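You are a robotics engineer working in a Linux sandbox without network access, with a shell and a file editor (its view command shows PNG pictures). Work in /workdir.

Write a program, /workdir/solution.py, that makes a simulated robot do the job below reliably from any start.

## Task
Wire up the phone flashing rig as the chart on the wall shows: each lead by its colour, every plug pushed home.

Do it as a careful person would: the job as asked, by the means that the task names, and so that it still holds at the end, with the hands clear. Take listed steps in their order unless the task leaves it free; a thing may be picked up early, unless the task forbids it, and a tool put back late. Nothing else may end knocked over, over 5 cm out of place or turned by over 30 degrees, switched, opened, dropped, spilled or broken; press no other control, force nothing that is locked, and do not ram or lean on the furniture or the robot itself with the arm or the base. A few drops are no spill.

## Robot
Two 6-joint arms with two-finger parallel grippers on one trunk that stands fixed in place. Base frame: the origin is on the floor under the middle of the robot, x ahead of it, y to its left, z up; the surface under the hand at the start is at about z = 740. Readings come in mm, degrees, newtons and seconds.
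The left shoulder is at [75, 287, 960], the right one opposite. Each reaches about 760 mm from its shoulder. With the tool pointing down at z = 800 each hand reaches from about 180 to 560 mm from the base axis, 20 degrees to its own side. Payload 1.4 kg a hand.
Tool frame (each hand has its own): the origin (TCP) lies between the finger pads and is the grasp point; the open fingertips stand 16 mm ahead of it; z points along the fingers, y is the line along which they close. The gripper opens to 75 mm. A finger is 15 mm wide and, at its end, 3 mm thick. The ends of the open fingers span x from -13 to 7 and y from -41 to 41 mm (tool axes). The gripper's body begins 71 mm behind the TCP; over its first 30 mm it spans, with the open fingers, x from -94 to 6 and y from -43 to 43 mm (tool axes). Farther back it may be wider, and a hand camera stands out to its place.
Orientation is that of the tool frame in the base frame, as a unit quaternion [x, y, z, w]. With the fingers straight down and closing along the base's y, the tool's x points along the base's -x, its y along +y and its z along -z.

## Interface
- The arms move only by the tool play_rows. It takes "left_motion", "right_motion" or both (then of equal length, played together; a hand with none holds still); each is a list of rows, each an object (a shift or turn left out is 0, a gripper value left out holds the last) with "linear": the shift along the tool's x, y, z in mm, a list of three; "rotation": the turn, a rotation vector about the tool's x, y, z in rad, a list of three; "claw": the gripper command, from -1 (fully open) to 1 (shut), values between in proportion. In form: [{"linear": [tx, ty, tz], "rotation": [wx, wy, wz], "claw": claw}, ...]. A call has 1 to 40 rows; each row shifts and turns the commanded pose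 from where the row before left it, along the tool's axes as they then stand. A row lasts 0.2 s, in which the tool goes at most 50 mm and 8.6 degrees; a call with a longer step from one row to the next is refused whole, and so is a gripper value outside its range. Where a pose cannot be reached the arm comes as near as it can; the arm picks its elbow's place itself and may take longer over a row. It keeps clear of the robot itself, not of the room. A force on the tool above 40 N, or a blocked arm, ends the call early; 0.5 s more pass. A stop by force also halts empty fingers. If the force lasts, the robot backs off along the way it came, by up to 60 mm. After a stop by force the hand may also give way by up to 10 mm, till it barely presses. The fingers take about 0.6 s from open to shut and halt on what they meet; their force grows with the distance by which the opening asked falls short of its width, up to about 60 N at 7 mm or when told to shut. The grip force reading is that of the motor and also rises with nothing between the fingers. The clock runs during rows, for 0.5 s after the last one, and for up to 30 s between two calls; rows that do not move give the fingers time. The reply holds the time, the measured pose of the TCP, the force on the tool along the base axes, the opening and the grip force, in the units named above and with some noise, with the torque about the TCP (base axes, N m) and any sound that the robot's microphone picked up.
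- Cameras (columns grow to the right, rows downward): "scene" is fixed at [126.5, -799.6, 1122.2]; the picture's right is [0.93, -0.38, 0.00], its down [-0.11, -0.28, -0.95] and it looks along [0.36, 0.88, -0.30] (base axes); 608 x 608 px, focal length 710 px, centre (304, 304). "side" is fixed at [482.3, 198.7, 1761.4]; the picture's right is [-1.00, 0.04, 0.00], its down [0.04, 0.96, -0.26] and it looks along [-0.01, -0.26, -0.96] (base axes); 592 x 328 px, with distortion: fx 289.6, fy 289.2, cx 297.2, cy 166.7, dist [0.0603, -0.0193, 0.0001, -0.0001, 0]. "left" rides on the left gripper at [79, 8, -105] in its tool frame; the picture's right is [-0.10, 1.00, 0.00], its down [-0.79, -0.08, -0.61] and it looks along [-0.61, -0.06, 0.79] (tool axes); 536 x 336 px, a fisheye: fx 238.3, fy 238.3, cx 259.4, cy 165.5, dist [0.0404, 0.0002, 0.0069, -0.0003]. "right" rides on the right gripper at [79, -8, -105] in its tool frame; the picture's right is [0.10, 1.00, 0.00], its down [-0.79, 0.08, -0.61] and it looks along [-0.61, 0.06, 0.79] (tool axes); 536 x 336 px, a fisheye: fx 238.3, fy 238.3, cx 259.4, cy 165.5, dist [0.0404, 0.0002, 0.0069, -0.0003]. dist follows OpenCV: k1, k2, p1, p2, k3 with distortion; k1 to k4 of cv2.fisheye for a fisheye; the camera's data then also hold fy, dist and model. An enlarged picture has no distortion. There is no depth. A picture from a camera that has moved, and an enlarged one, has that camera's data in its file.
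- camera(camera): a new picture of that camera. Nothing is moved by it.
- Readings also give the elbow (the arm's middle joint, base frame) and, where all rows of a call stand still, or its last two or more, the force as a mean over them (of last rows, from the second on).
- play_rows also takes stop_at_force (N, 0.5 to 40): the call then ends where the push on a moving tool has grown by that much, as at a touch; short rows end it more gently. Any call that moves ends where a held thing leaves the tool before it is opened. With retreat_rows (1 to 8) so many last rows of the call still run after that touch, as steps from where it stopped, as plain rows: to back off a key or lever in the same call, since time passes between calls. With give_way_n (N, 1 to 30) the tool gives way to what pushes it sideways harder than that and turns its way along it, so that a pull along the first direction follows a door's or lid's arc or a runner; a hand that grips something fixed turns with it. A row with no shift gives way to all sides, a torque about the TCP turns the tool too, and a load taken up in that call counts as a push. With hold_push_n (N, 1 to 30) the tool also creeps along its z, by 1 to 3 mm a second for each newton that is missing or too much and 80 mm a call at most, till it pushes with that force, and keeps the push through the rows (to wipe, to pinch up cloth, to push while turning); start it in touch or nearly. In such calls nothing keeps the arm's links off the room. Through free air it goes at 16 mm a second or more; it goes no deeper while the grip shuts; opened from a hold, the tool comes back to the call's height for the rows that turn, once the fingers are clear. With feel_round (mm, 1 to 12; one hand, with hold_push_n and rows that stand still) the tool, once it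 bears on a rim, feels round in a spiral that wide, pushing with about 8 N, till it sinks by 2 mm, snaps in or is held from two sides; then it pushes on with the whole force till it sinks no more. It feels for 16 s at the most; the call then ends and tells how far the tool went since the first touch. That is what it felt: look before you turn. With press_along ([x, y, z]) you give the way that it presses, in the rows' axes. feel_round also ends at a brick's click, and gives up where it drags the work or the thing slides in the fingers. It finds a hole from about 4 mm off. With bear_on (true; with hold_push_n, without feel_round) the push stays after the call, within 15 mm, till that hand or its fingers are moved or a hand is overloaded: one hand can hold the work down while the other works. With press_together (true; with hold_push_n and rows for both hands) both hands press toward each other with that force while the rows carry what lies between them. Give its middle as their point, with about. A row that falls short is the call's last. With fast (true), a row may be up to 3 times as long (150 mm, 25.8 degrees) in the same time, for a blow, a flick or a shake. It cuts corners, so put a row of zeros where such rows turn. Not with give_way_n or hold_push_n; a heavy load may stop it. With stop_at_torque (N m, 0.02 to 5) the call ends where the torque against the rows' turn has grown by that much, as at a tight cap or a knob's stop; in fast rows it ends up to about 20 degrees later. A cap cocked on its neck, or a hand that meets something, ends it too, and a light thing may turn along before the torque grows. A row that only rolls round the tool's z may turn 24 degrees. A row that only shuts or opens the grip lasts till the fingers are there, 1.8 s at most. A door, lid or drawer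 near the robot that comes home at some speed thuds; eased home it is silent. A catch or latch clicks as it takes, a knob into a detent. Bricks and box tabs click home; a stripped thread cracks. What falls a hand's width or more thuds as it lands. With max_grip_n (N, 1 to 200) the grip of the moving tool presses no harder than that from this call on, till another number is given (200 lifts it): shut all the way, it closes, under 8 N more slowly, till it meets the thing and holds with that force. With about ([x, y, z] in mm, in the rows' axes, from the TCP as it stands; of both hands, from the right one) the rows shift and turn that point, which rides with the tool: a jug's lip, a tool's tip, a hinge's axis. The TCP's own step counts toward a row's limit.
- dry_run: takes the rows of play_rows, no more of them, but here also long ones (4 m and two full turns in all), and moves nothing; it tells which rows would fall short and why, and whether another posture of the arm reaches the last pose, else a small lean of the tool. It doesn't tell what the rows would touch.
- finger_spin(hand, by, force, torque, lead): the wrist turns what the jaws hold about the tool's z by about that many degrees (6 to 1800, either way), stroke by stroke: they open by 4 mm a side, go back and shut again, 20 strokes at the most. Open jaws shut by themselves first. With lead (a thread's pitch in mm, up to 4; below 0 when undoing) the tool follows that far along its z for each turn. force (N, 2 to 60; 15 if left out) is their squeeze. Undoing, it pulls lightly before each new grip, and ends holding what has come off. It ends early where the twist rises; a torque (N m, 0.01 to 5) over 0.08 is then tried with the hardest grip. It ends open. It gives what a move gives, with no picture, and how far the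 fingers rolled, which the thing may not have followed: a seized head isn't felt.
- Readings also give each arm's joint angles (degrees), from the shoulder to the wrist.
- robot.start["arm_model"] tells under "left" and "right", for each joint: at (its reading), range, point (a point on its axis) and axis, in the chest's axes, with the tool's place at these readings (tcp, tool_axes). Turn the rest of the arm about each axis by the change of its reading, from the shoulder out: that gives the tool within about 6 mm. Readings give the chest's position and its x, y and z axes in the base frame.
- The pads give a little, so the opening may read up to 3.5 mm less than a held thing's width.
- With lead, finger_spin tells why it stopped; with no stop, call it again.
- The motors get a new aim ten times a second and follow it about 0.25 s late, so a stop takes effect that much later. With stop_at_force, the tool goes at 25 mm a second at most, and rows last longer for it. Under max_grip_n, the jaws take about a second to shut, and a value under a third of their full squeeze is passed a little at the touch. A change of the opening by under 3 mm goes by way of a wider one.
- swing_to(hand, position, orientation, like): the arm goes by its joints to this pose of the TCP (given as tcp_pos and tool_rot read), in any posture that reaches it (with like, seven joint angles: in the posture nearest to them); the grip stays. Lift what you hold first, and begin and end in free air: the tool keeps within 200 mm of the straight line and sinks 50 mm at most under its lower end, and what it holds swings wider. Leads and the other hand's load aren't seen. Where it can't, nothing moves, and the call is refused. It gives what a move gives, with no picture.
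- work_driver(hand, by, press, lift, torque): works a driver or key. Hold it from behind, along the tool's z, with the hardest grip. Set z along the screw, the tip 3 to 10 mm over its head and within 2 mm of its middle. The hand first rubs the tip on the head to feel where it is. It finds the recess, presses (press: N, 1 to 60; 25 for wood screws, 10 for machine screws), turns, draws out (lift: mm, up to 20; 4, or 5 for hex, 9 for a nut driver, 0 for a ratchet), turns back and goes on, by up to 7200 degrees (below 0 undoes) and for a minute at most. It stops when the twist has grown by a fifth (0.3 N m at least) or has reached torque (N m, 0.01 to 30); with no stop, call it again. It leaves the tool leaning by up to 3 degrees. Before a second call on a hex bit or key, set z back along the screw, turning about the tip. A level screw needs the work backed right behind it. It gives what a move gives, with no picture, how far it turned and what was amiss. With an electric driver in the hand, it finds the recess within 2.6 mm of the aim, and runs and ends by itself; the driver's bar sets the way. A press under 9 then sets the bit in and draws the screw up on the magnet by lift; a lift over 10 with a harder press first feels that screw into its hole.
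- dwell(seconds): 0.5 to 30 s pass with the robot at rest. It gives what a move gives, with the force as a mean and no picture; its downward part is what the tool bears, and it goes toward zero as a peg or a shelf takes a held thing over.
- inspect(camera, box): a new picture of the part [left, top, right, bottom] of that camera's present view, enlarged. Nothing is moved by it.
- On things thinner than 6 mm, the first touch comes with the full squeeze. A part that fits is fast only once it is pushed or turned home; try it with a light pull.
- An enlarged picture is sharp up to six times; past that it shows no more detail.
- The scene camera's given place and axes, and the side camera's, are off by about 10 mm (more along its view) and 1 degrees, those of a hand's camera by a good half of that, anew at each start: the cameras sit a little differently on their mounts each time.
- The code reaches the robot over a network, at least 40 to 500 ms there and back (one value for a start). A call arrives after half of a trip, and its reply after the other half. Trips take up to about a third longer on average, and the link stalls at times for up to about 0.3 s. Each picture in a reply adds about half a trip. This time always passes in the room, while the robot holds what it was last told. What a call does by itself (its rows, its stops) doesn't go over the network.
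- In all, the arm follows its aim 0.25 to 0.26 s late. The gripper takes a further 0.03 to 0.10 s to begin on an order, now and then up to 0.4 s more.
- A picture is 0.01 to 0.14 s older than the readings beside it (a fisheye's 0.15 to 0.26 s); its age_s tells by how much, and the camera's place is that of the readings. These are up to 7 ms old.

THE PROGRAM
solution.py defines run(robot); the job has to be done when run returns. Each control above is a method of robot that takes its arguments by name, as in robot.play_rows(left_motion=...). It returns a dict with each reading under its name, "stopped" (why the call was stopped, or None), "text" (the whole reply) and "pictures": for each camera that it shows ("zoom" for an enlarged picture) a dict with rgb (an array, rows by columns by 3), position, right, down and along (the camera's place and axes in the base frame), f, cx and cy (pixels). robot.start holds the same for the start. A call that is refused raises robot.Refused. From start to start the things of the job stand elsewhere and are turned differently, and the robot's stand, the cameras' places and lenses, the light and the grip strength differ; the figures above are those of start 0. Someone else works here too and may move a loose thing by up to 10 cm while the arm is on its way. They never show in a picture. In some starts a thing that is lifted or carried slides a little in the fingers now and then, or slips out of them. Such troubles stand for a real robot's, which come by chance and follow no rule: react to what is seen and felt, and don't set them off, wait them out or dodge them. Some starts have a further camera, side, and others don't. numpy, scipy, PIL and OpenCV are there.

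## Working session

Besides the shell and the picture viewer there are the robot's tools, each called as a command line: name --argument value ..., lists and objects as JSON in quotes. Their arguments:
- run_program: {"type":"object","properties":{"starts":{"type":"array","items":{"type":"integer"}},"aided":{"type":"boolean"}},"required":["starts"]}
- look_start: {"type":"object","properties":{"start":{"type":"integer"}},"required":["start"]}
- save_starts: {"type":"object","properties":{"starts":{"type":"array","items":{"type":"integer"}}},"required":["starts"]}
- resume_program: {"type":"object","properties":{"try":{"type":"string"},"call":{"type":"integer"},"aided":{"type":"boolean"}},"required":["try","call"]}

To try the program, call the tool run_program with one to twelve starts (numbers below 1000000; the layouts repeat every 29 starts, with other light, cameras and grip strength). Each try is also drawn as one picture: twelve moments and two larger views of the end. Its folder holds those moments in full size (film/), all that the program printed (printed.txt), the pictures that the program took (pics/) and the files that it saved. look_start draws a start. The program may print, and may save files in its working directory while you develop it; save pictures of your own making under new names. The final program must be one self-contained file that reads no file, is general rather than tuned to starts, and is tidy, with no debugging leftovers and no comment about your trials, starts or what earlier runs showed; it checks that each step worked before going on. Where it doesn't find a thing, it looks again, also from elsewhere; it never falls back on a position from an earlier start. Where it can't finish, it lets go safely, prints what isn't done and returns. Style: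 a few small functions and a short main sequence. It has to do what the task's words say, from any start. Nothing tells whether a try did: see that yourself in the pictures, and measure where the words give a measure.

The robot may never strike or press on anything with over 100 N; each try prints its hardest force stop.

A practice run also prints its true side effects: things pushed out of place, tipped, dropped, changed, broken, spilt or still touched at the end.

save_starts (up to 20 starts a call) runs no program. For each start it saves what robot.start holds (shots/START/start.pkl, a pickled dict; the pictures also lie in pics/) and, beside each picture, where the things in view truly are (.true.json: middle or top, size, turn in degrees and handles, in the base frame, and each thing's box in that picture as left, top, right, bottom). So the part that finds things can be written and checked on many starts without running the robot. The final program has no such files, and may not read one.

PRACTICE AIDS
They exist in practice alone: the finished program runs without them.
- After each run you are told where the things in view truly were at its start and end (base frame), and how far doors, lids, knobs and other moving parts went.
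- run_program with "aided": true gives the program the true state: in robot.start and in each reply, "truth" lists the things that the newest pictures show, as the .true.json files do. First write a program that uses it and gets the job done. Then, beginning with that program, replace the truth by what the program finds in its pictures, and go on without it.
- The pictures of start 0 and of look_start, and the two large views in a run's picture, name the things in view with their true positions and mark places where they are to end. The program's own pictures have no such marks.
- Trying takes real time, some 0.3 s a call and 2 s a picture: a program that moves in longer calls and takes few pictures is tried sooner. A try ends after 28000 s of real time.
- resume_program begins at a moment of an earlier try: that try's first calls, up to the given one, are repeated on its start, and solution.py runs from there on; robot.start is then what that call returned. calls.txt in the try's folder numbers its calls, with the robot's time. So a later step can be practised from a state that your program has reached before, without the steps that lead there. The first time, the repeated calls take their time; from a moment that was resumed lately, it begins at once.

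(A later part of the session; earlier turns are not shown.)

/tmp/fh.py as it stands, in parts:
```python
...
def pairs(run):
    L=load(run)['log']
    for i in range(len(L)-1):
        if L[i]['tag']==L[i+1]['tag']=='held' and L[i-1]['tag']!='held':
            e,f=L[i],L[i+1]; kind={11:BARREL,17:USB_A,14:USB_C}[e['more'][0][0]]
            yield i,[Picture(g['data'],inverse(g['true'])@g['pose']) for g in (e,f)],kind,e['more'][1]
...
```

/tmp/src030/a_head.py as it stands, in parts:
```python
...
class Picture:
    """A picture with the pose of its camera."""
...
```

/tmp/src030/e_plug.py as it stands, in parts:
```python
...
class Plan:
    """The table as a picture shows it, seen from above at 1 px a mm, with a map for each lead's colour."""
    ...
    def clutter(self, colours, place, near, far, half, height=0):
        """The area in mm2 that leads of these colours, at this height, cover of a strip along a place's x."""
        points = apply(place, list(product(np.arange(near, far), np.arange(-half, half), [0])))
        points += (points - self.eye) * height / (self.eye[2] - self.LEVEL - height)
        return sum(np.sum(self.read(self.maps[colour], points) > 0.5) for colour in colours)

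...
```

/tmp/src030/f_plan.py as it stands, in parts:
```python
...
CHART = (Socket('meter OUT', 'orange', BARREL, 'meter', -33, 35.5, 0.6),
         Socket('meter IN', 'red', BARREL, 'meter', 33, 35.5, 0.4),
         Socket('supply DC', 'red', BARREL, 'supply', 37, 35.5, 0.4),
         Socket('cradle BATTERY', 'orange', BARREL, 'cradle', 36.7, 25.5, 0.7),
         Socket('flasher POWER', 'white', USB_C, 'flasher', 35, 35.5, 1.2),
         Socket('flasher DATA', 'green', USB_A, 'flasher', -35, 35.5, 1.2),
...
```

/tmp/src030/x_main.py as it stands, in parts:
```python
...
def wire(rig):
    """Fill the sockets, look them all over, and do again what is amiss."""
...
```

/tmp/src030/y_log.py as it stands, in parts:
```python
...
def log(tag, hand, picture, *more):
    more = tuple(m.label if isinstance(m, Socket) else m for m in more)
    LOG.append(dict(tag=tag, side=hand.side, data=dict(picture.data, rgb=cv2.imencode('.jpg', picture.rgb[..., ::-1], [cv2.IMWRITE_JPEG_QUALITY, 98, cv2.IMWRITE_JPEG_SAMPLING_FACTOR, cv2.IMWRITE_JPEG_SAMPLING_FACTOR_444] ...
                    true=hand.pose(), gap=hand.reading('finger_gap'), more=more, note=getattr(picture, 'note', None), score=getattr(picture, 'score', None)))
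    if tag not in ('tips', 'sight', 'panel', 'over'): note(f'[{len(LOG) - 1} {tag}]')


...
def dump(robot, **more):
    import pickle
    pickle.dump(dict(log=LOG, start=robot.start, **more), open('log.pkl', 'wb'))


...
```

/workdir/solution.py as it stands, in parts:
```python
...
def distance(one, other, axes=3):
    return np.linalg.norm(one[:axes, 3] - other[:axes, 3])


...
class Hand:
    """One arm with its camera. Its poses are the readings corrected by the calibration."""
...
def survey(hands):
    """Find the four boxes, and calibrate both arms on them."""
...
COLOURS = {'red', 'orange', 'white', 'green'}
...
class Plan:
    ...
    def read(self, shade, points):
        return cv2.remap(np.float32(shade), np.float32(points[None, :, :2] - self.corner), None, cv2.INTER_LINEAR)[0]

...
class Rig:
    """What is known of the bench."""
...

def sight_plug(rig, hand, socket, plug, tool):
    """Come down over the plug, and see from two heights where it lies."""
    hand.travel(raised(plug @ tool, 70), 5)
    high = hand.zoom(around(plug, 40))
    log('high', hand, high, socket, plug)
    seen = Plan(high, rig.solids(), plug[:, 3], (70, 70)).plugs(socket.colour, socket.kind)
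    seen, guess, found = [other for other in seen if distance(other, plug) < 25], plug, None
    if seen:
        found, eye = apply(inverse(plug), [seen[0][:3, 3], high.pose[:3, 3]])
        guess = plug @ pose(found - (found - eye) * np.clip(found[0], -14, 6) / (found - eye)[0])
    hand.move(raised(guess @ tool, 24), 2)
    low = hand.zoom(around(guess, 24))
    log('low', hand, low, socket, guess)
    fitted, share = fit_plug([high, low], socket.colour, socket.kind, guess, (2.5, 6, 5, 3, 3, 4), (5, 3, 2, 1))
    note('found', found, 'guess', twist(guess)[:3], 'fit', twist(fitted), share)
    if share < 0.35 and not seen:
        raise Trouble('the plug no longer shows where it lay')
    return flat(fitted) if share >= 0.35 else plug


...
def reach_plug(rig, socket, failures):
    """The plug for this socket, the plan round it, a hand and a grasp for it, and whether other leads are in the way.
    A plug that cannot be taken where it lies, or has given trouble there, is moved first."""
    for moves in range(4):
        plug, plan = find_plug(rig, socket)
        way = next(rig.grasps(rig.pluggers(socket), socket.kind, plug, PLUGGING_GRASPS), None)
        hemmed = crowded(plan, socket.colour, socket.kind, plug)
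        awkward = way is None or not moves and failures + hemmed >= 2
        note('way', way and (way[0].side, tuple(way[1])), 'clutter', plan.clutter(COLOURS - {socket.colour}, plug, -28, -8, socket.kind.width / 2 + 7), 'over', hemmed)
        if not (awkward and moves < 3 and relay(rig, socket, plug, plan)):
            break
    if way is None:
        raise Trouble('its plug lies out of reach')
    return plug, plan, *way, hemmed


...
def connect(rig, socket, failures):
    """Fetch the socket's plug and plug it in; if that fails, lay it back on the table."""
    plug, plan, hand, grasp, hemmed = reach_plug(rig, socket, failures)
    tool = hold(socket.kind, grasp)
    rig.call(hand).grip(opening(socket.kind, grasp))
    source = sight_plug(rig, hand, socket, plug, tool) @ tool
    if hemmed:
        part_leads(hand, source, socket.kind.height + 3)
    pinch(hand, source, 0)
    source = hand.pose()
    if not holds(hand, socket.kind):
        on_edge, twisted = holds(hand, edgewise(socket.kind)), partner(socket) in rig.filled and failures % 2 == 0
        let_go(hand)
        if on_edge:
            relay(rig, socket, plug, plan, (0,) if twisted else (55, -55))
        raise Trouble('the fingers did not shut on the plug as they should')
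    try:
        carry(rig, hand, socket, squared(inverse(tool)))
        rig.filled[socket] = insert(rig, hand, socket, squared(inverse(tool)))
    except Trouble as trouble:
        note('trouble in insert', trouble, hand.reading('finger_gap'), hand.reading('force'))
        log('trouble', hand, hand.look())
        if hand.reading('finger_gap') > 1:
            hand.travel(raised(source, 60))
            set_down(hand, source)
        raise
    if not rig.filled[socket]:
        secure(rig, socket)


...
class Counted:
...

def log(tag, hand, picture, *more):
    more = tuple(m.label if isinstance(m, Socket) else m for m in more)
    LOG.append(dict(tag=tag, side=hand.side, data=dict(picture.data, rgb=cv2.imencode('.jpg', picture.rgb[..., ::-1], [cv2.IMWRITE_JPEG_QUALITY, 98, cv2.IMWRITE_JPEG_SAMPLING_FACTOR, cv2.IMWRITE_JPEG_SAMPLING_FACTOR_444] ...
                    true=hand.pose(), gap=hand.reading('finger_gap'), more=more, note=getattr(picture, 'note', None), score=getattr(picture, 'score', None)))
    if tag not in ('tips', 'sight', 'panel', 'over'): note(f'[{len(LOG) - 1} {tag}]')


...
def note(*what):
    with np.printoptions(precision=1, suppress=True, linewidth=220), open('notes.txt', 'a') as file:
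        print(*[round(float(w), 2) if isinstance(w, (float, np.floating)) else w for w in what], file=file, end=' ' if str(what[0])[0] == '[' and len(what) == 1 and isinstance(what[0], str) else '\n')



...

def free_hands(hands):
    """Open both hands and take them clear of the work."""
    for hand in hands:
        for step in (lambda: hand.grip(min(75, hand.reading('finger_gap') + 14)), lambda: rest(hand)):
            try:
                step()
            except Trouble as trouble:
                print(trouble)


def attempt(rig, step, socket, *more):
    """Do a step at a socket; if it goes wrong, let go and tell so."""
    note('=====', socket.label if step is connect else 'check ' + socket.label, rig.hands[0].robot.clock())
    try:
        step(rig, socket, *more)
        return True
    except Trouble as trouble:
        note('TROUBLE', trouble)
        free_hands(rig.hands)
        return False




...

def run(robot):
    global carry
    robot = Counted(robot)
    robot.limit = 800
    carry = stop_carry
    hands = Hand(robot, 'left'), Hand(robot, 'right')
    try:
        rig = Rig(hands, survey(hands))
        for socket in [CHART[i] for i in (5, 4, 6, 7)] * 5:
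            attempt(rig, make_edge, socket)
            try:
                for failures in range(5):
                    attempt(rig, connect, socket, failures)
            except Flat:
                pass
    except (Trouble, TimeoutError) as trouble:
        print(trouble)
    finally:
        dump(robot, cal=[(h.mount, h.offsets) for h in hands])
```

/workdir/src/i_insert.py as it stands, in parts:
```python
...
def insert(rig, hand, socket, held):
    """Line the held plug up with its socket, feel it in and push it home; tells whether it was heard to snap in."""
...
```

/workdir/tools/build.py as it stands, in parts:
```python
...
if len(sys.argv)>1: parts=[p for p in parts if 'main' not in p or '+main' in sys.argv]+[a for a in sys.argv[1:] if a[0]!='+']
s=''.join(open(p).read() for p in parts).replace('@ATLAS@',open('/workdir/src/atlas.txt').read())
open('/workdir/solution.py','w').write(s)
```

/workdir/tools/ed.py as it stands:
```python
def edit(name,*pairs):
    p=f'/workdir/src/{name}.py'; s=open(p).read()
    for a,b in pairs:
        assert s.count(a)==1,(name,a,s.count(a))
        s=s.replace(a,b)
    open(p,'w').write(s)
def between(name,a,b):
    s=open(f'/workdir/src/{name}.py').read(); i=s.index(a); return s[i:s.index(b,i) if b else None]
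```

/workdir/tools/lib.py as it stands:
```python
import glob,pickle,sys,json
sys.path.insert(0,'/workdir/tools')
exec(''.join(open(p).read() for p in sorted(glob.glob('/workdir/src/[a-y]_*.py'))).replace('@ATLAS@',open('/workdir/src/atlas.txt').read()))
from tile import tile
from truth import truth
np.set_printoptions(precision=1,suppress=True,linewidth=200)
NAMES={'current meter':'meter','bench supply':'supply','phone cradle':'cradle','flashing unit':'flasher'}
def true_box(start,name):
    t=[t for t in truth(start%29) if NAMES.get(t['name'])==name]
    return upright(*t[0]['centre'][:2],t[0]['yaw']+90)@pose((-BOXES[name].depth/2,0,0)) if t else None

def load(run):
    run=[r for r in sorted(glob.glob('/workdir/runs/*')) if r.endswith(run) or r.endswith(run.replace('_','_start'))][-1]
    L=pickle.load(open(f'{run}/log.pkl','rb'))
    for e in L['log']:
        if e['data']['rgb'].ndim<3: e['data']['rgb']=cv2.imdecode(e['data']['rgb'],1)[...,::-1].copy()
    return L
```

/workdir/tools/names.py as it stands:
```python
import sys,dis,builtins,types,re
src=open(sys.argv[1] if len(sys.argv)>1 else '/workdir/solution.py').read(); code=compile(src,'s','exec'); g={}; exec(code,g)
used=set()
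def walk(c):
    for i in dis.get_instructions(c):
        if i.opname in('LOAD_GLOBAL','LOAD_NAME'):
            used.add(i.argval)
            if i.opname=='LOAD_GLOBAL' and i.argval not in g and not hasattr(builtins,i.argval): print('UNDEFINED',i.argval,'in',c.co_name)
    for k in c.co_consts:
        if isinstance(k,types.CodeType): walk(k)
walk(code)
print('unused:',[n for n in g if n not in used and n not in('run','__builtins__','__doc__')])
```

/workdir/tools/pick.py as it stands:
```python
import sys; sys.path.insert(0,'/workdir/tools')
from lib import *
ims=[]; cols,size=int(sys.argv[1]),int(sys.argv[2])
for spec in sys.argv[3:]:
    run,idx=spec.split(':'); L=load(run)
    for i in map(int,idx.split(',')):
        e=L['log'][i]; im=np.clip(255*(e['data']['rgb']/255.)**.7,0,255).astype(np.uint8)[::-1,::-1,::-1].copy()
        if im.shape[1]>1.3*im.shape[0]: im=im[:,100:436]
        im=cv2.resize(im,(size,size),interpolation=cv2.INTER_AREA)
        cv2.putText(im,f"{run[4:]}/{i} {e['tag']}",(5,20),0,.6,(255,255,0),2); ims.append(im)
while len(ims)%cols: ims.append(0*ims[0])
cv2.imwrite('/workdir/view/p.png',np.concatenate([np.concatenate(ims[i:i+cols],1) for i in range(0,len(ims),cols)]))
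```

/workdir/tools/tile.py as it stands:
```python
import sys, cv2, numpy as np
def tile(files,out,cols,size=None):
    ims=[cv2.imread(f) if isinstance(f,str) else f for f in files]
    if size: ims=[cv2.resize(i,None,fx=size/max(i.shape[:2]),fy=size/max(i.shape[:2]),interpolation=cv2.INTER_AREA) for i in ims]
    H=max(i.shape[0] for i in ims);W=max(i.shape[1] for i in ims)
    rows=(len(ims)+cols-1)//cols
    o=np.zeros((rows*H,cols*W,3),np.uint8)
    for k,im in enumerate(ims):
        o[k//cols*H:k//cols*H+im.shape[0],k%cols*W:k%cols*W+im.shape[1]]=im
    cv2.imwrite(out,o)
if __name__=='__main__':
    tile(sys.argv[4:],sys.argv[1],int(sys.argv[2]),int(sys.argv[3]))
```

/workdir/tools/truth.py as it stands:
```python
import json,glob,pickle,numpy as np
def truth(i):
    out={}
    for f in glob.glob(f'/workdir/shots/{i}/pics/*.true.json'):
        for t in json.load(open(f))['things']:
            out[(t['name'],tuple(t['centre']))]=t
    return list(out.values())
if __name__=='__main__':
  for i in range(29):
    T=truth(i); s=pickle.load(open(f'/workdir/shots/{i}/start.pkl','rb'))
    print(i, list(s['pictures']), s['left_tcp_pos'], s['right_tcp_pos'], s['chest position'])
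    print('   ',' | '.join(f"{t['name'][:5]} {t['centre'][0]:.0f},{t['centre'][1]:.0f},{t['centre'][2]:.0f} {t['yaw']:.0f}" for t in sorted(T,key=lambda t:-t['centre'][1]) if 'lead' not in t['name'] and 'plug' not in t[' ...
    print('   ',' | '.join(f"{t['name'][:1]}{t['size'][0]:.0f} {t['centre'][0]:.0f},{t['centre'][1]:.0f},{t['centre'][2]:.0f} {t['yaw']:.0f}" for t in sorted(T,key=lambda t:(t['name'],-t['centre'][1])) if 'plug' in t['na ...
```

```bash
cd /workdir; for s in 103 104 108; do echo "## $s"; sed -E 's/\[(cp)?[0-9]+( \w+)?\] //g' runs/035_start$s/notes.txt | awk '/^===== check/{printf "\n MAKE %s ", $4; next} /^=====/{printf "| "} /^gap/{printf "g%s ", $2} /^relay/{printf "relay%s ", $3} /^no relay/{printf "norelay "} /^TROUBLE/{printf "!%s-%s ", $3,$6} /^HEARD/{printf "%s ", $3} /^STOP/{printf "STOP "}'; echo; done; grep -B6 -A3 STOP runs/035_start108/notes.txt | cut -c1-220
```

```text
## 103

 MAKE DATA relay17 g16.3 | g15.7 
 MAKE POWER norelay | g12.1 
 MAKE PHONE norelay | g11.8 
 MAKE USB relay17 g6.4 | g15.9 
 MAKE DATA norelay | g15.9 
 MAKE POWER norelay | g12.6 
 MAKE PHONE norelay | g12.3 
 MAKE USB norelay | g16.0 
 MAKE DATA norelay | g15.8 
 MAKE POWER norelay | g12.1 
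 MAKE PHONE norelay | g12.4 
 MAKE USB norelay | g15.8 
 MAKE DATA norelay | g16.1 
 MAKE POWER norelay | g12.4 
 MAKE PHONE 
## 104

 MAKE DATA norelay | relay17 g16.2 g15.8 
 MAKE POWER norelay | g12.2 
 MAKE PHONE relay14 g12.7 STOP STOP STOP STOP | g12.2 
 MAKE USB relay17 g16.0 | g15.9 
 MAKE DATA norelay | g15.7 
 MAKE POWER relay4.5 g12.7 | g12.1 
 MAKE PHONE relay14 g12.2 STOP STOP !right-stopped: thud | !plug-found | 
## 108

 MAKE DATA relay17 g15.4 STOP | g15.8 
 MAKE POWER relay4.5 g12.2 | g12.4 
 MAKE PHONE relay14 g12.6 | STOP g12.2 
 MAKE USB norelay | g16.0 
 MAKE DATA relay17 g15.7 STOP STOP !right-stopped: | g15.7 
 MAKE POWER norelay | g12.4 
 MAKE PHONE relay14 g12.3 | g12.4 
 MAKE USB norelay | g15.7 
 MAKE DATA relay17 g15.8 STOP STOP !right-stopped: 
===== check flasher DATA t=150.4 real=203 cpu=71
[23 examine] examine right [(0.53, 14), (0.73, 17), (0.1, 17)] [ 518.2 -478.1  744.6    0.2   -0.3  -73.3]
relay right 17 [0. 0. 0. 0. 0. 0.] Grasp(tilt=25, skew=0, lean=0, flipped=0) to [ 518.2 -418.1  778.6   83.7  -17.3  -18.8] 0
down [-0.  -1.7 -0.5  0.4  0.2 -0.2] [-2.9, 2.1, 3.9]
[24 down] gap 15.4 [-1.3, 0.9, 0.9]
STOP 76 stopped in row 3 (right hand): the force on the tool passed its limit at 40 N (the readings are from after the
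===== flasher DATA t=193.3 real=266 cpu=74
[26 examine] examine right [(0.38, 14), (0.45, 17), (0.0, 17)] [ 503.9 -427.3  744.3   -2.7   -0.7   29.3]
way ('right', (45, 0, 0, 0)) clutter 0 over True
--
[42 down] gap 12.6 [-0.6, -1.4, 7.1]
===== cradle PHONE t=361.2 real=475 cpu=90
[44 examine] examine right [(0.83, 14), (0.42, 17), (-0.08, 14)] [347.7 -64.5 743.3   0.4   0.4  66. ]
way ('right', (45, 0, 0, 0)) clutter 26 over True
[45 high] [46 low] found [2.3 0.5 1.2] guess [347.4 -64.4 746. ] fit [346.9 -65.  746.4   1.3  -1.2  66.5] 0.82
part [-6.5  0.7 -8.5  0.1  0.5  0.2] [1.2, 0.5, 0.9]
[47 part] STOP 210 stopped in row 2 (right hand): the force on the tool passed its limit at 40 N (the readings are from after the
down [ 1.7  1.5 -0.3 -0.2 -0.   0.2] [-3.8, -3.6, 8.3]
[48 down] gap 12.2 [-1.5, -0.7, 3.3]
RESULT flat grip 12.2
--
===== check flasher DATA t=464.6 real=591 cpu=102
[59 examine] examine right [(0.31, 14), (0.82, 17), (0.17, 17)] [ 510.5 -442.3  745.7    0.    -0.2   -4.6]
relay right 17 [ 0.  0.  0.  0.  0. -0.] Grasp(tilt=25, skew=0, lean=0, flipped=0) to [ 470.5 -422.3  779.7  -84.9    3.4   -3.8] 0
part [ -6.3  -0.6 -12.    0.    0.   -0.2] [-0.8, 0.6, 0.5]
[60 part] down [ 0.8  0.5  0.6 -0.   0.1  0.1] [-0.3, -0.1, 4.3]
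[61 down] gap 15.7 [0.1, 0.3, 5.0]
STOP 272 stopped in row 16 (right hand): the arm was blocked; the commanded pose is now the measured one
STOP 273 stopped in row 4 (right hand): the arm was blocked; the commanded pose is now the measured one
TROUBLE the right hand was stopped: stopped in row 4 (right hand): the arm was blocked; the commanded pose is now the measured one
===== flasher DATA t=515.0 real=651 cpu=104
[64 examine] examine right [(0.4, 14), (0.54, 17), (0.03, 17)] [ 521.5 -256.7  744.4   -1.8   -0.6   27.8]
--
===== check flasher DATA t=751.3 real=907 cpu=131
[98 examine] examine right [(0.38, 14), (0.51, 17), (0.02, 17)] [ 521.6 -257.2  744.2   -2.6   -0.8   27.7]
relay right 17 [ 0.  0.  0.  0.  0. -0.] Grasp(tilt=25, skew=0, lean=0, flipped=0) to [ 481.6 -217.2  778.2  -83.2  -20.5   22.4] 0
part [ -5.9  -0.7 -11.5   0.   -0.2   0. ] [0.7, 0.3, 0.2]
[99 part] down [ 0.3  0.7 -0.7 -0.1  0.2  0.2] [-4.4, -0.4, 5.9]
[100 down] gap 15.8 [-3.2, 0.2, 3.0]
STOP 456 stopped in row 3 (right hand): the arm was blocked; the commanded pose is now the measured one
STOP 457 stopped in row 5 (right hand): the arm was blocked; the commanded pose is now the measured one
TROUBLE the right hand was stopped: stopped in row 5 (right hand): the arm was blocked; the commanded pose is now the measured one
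```

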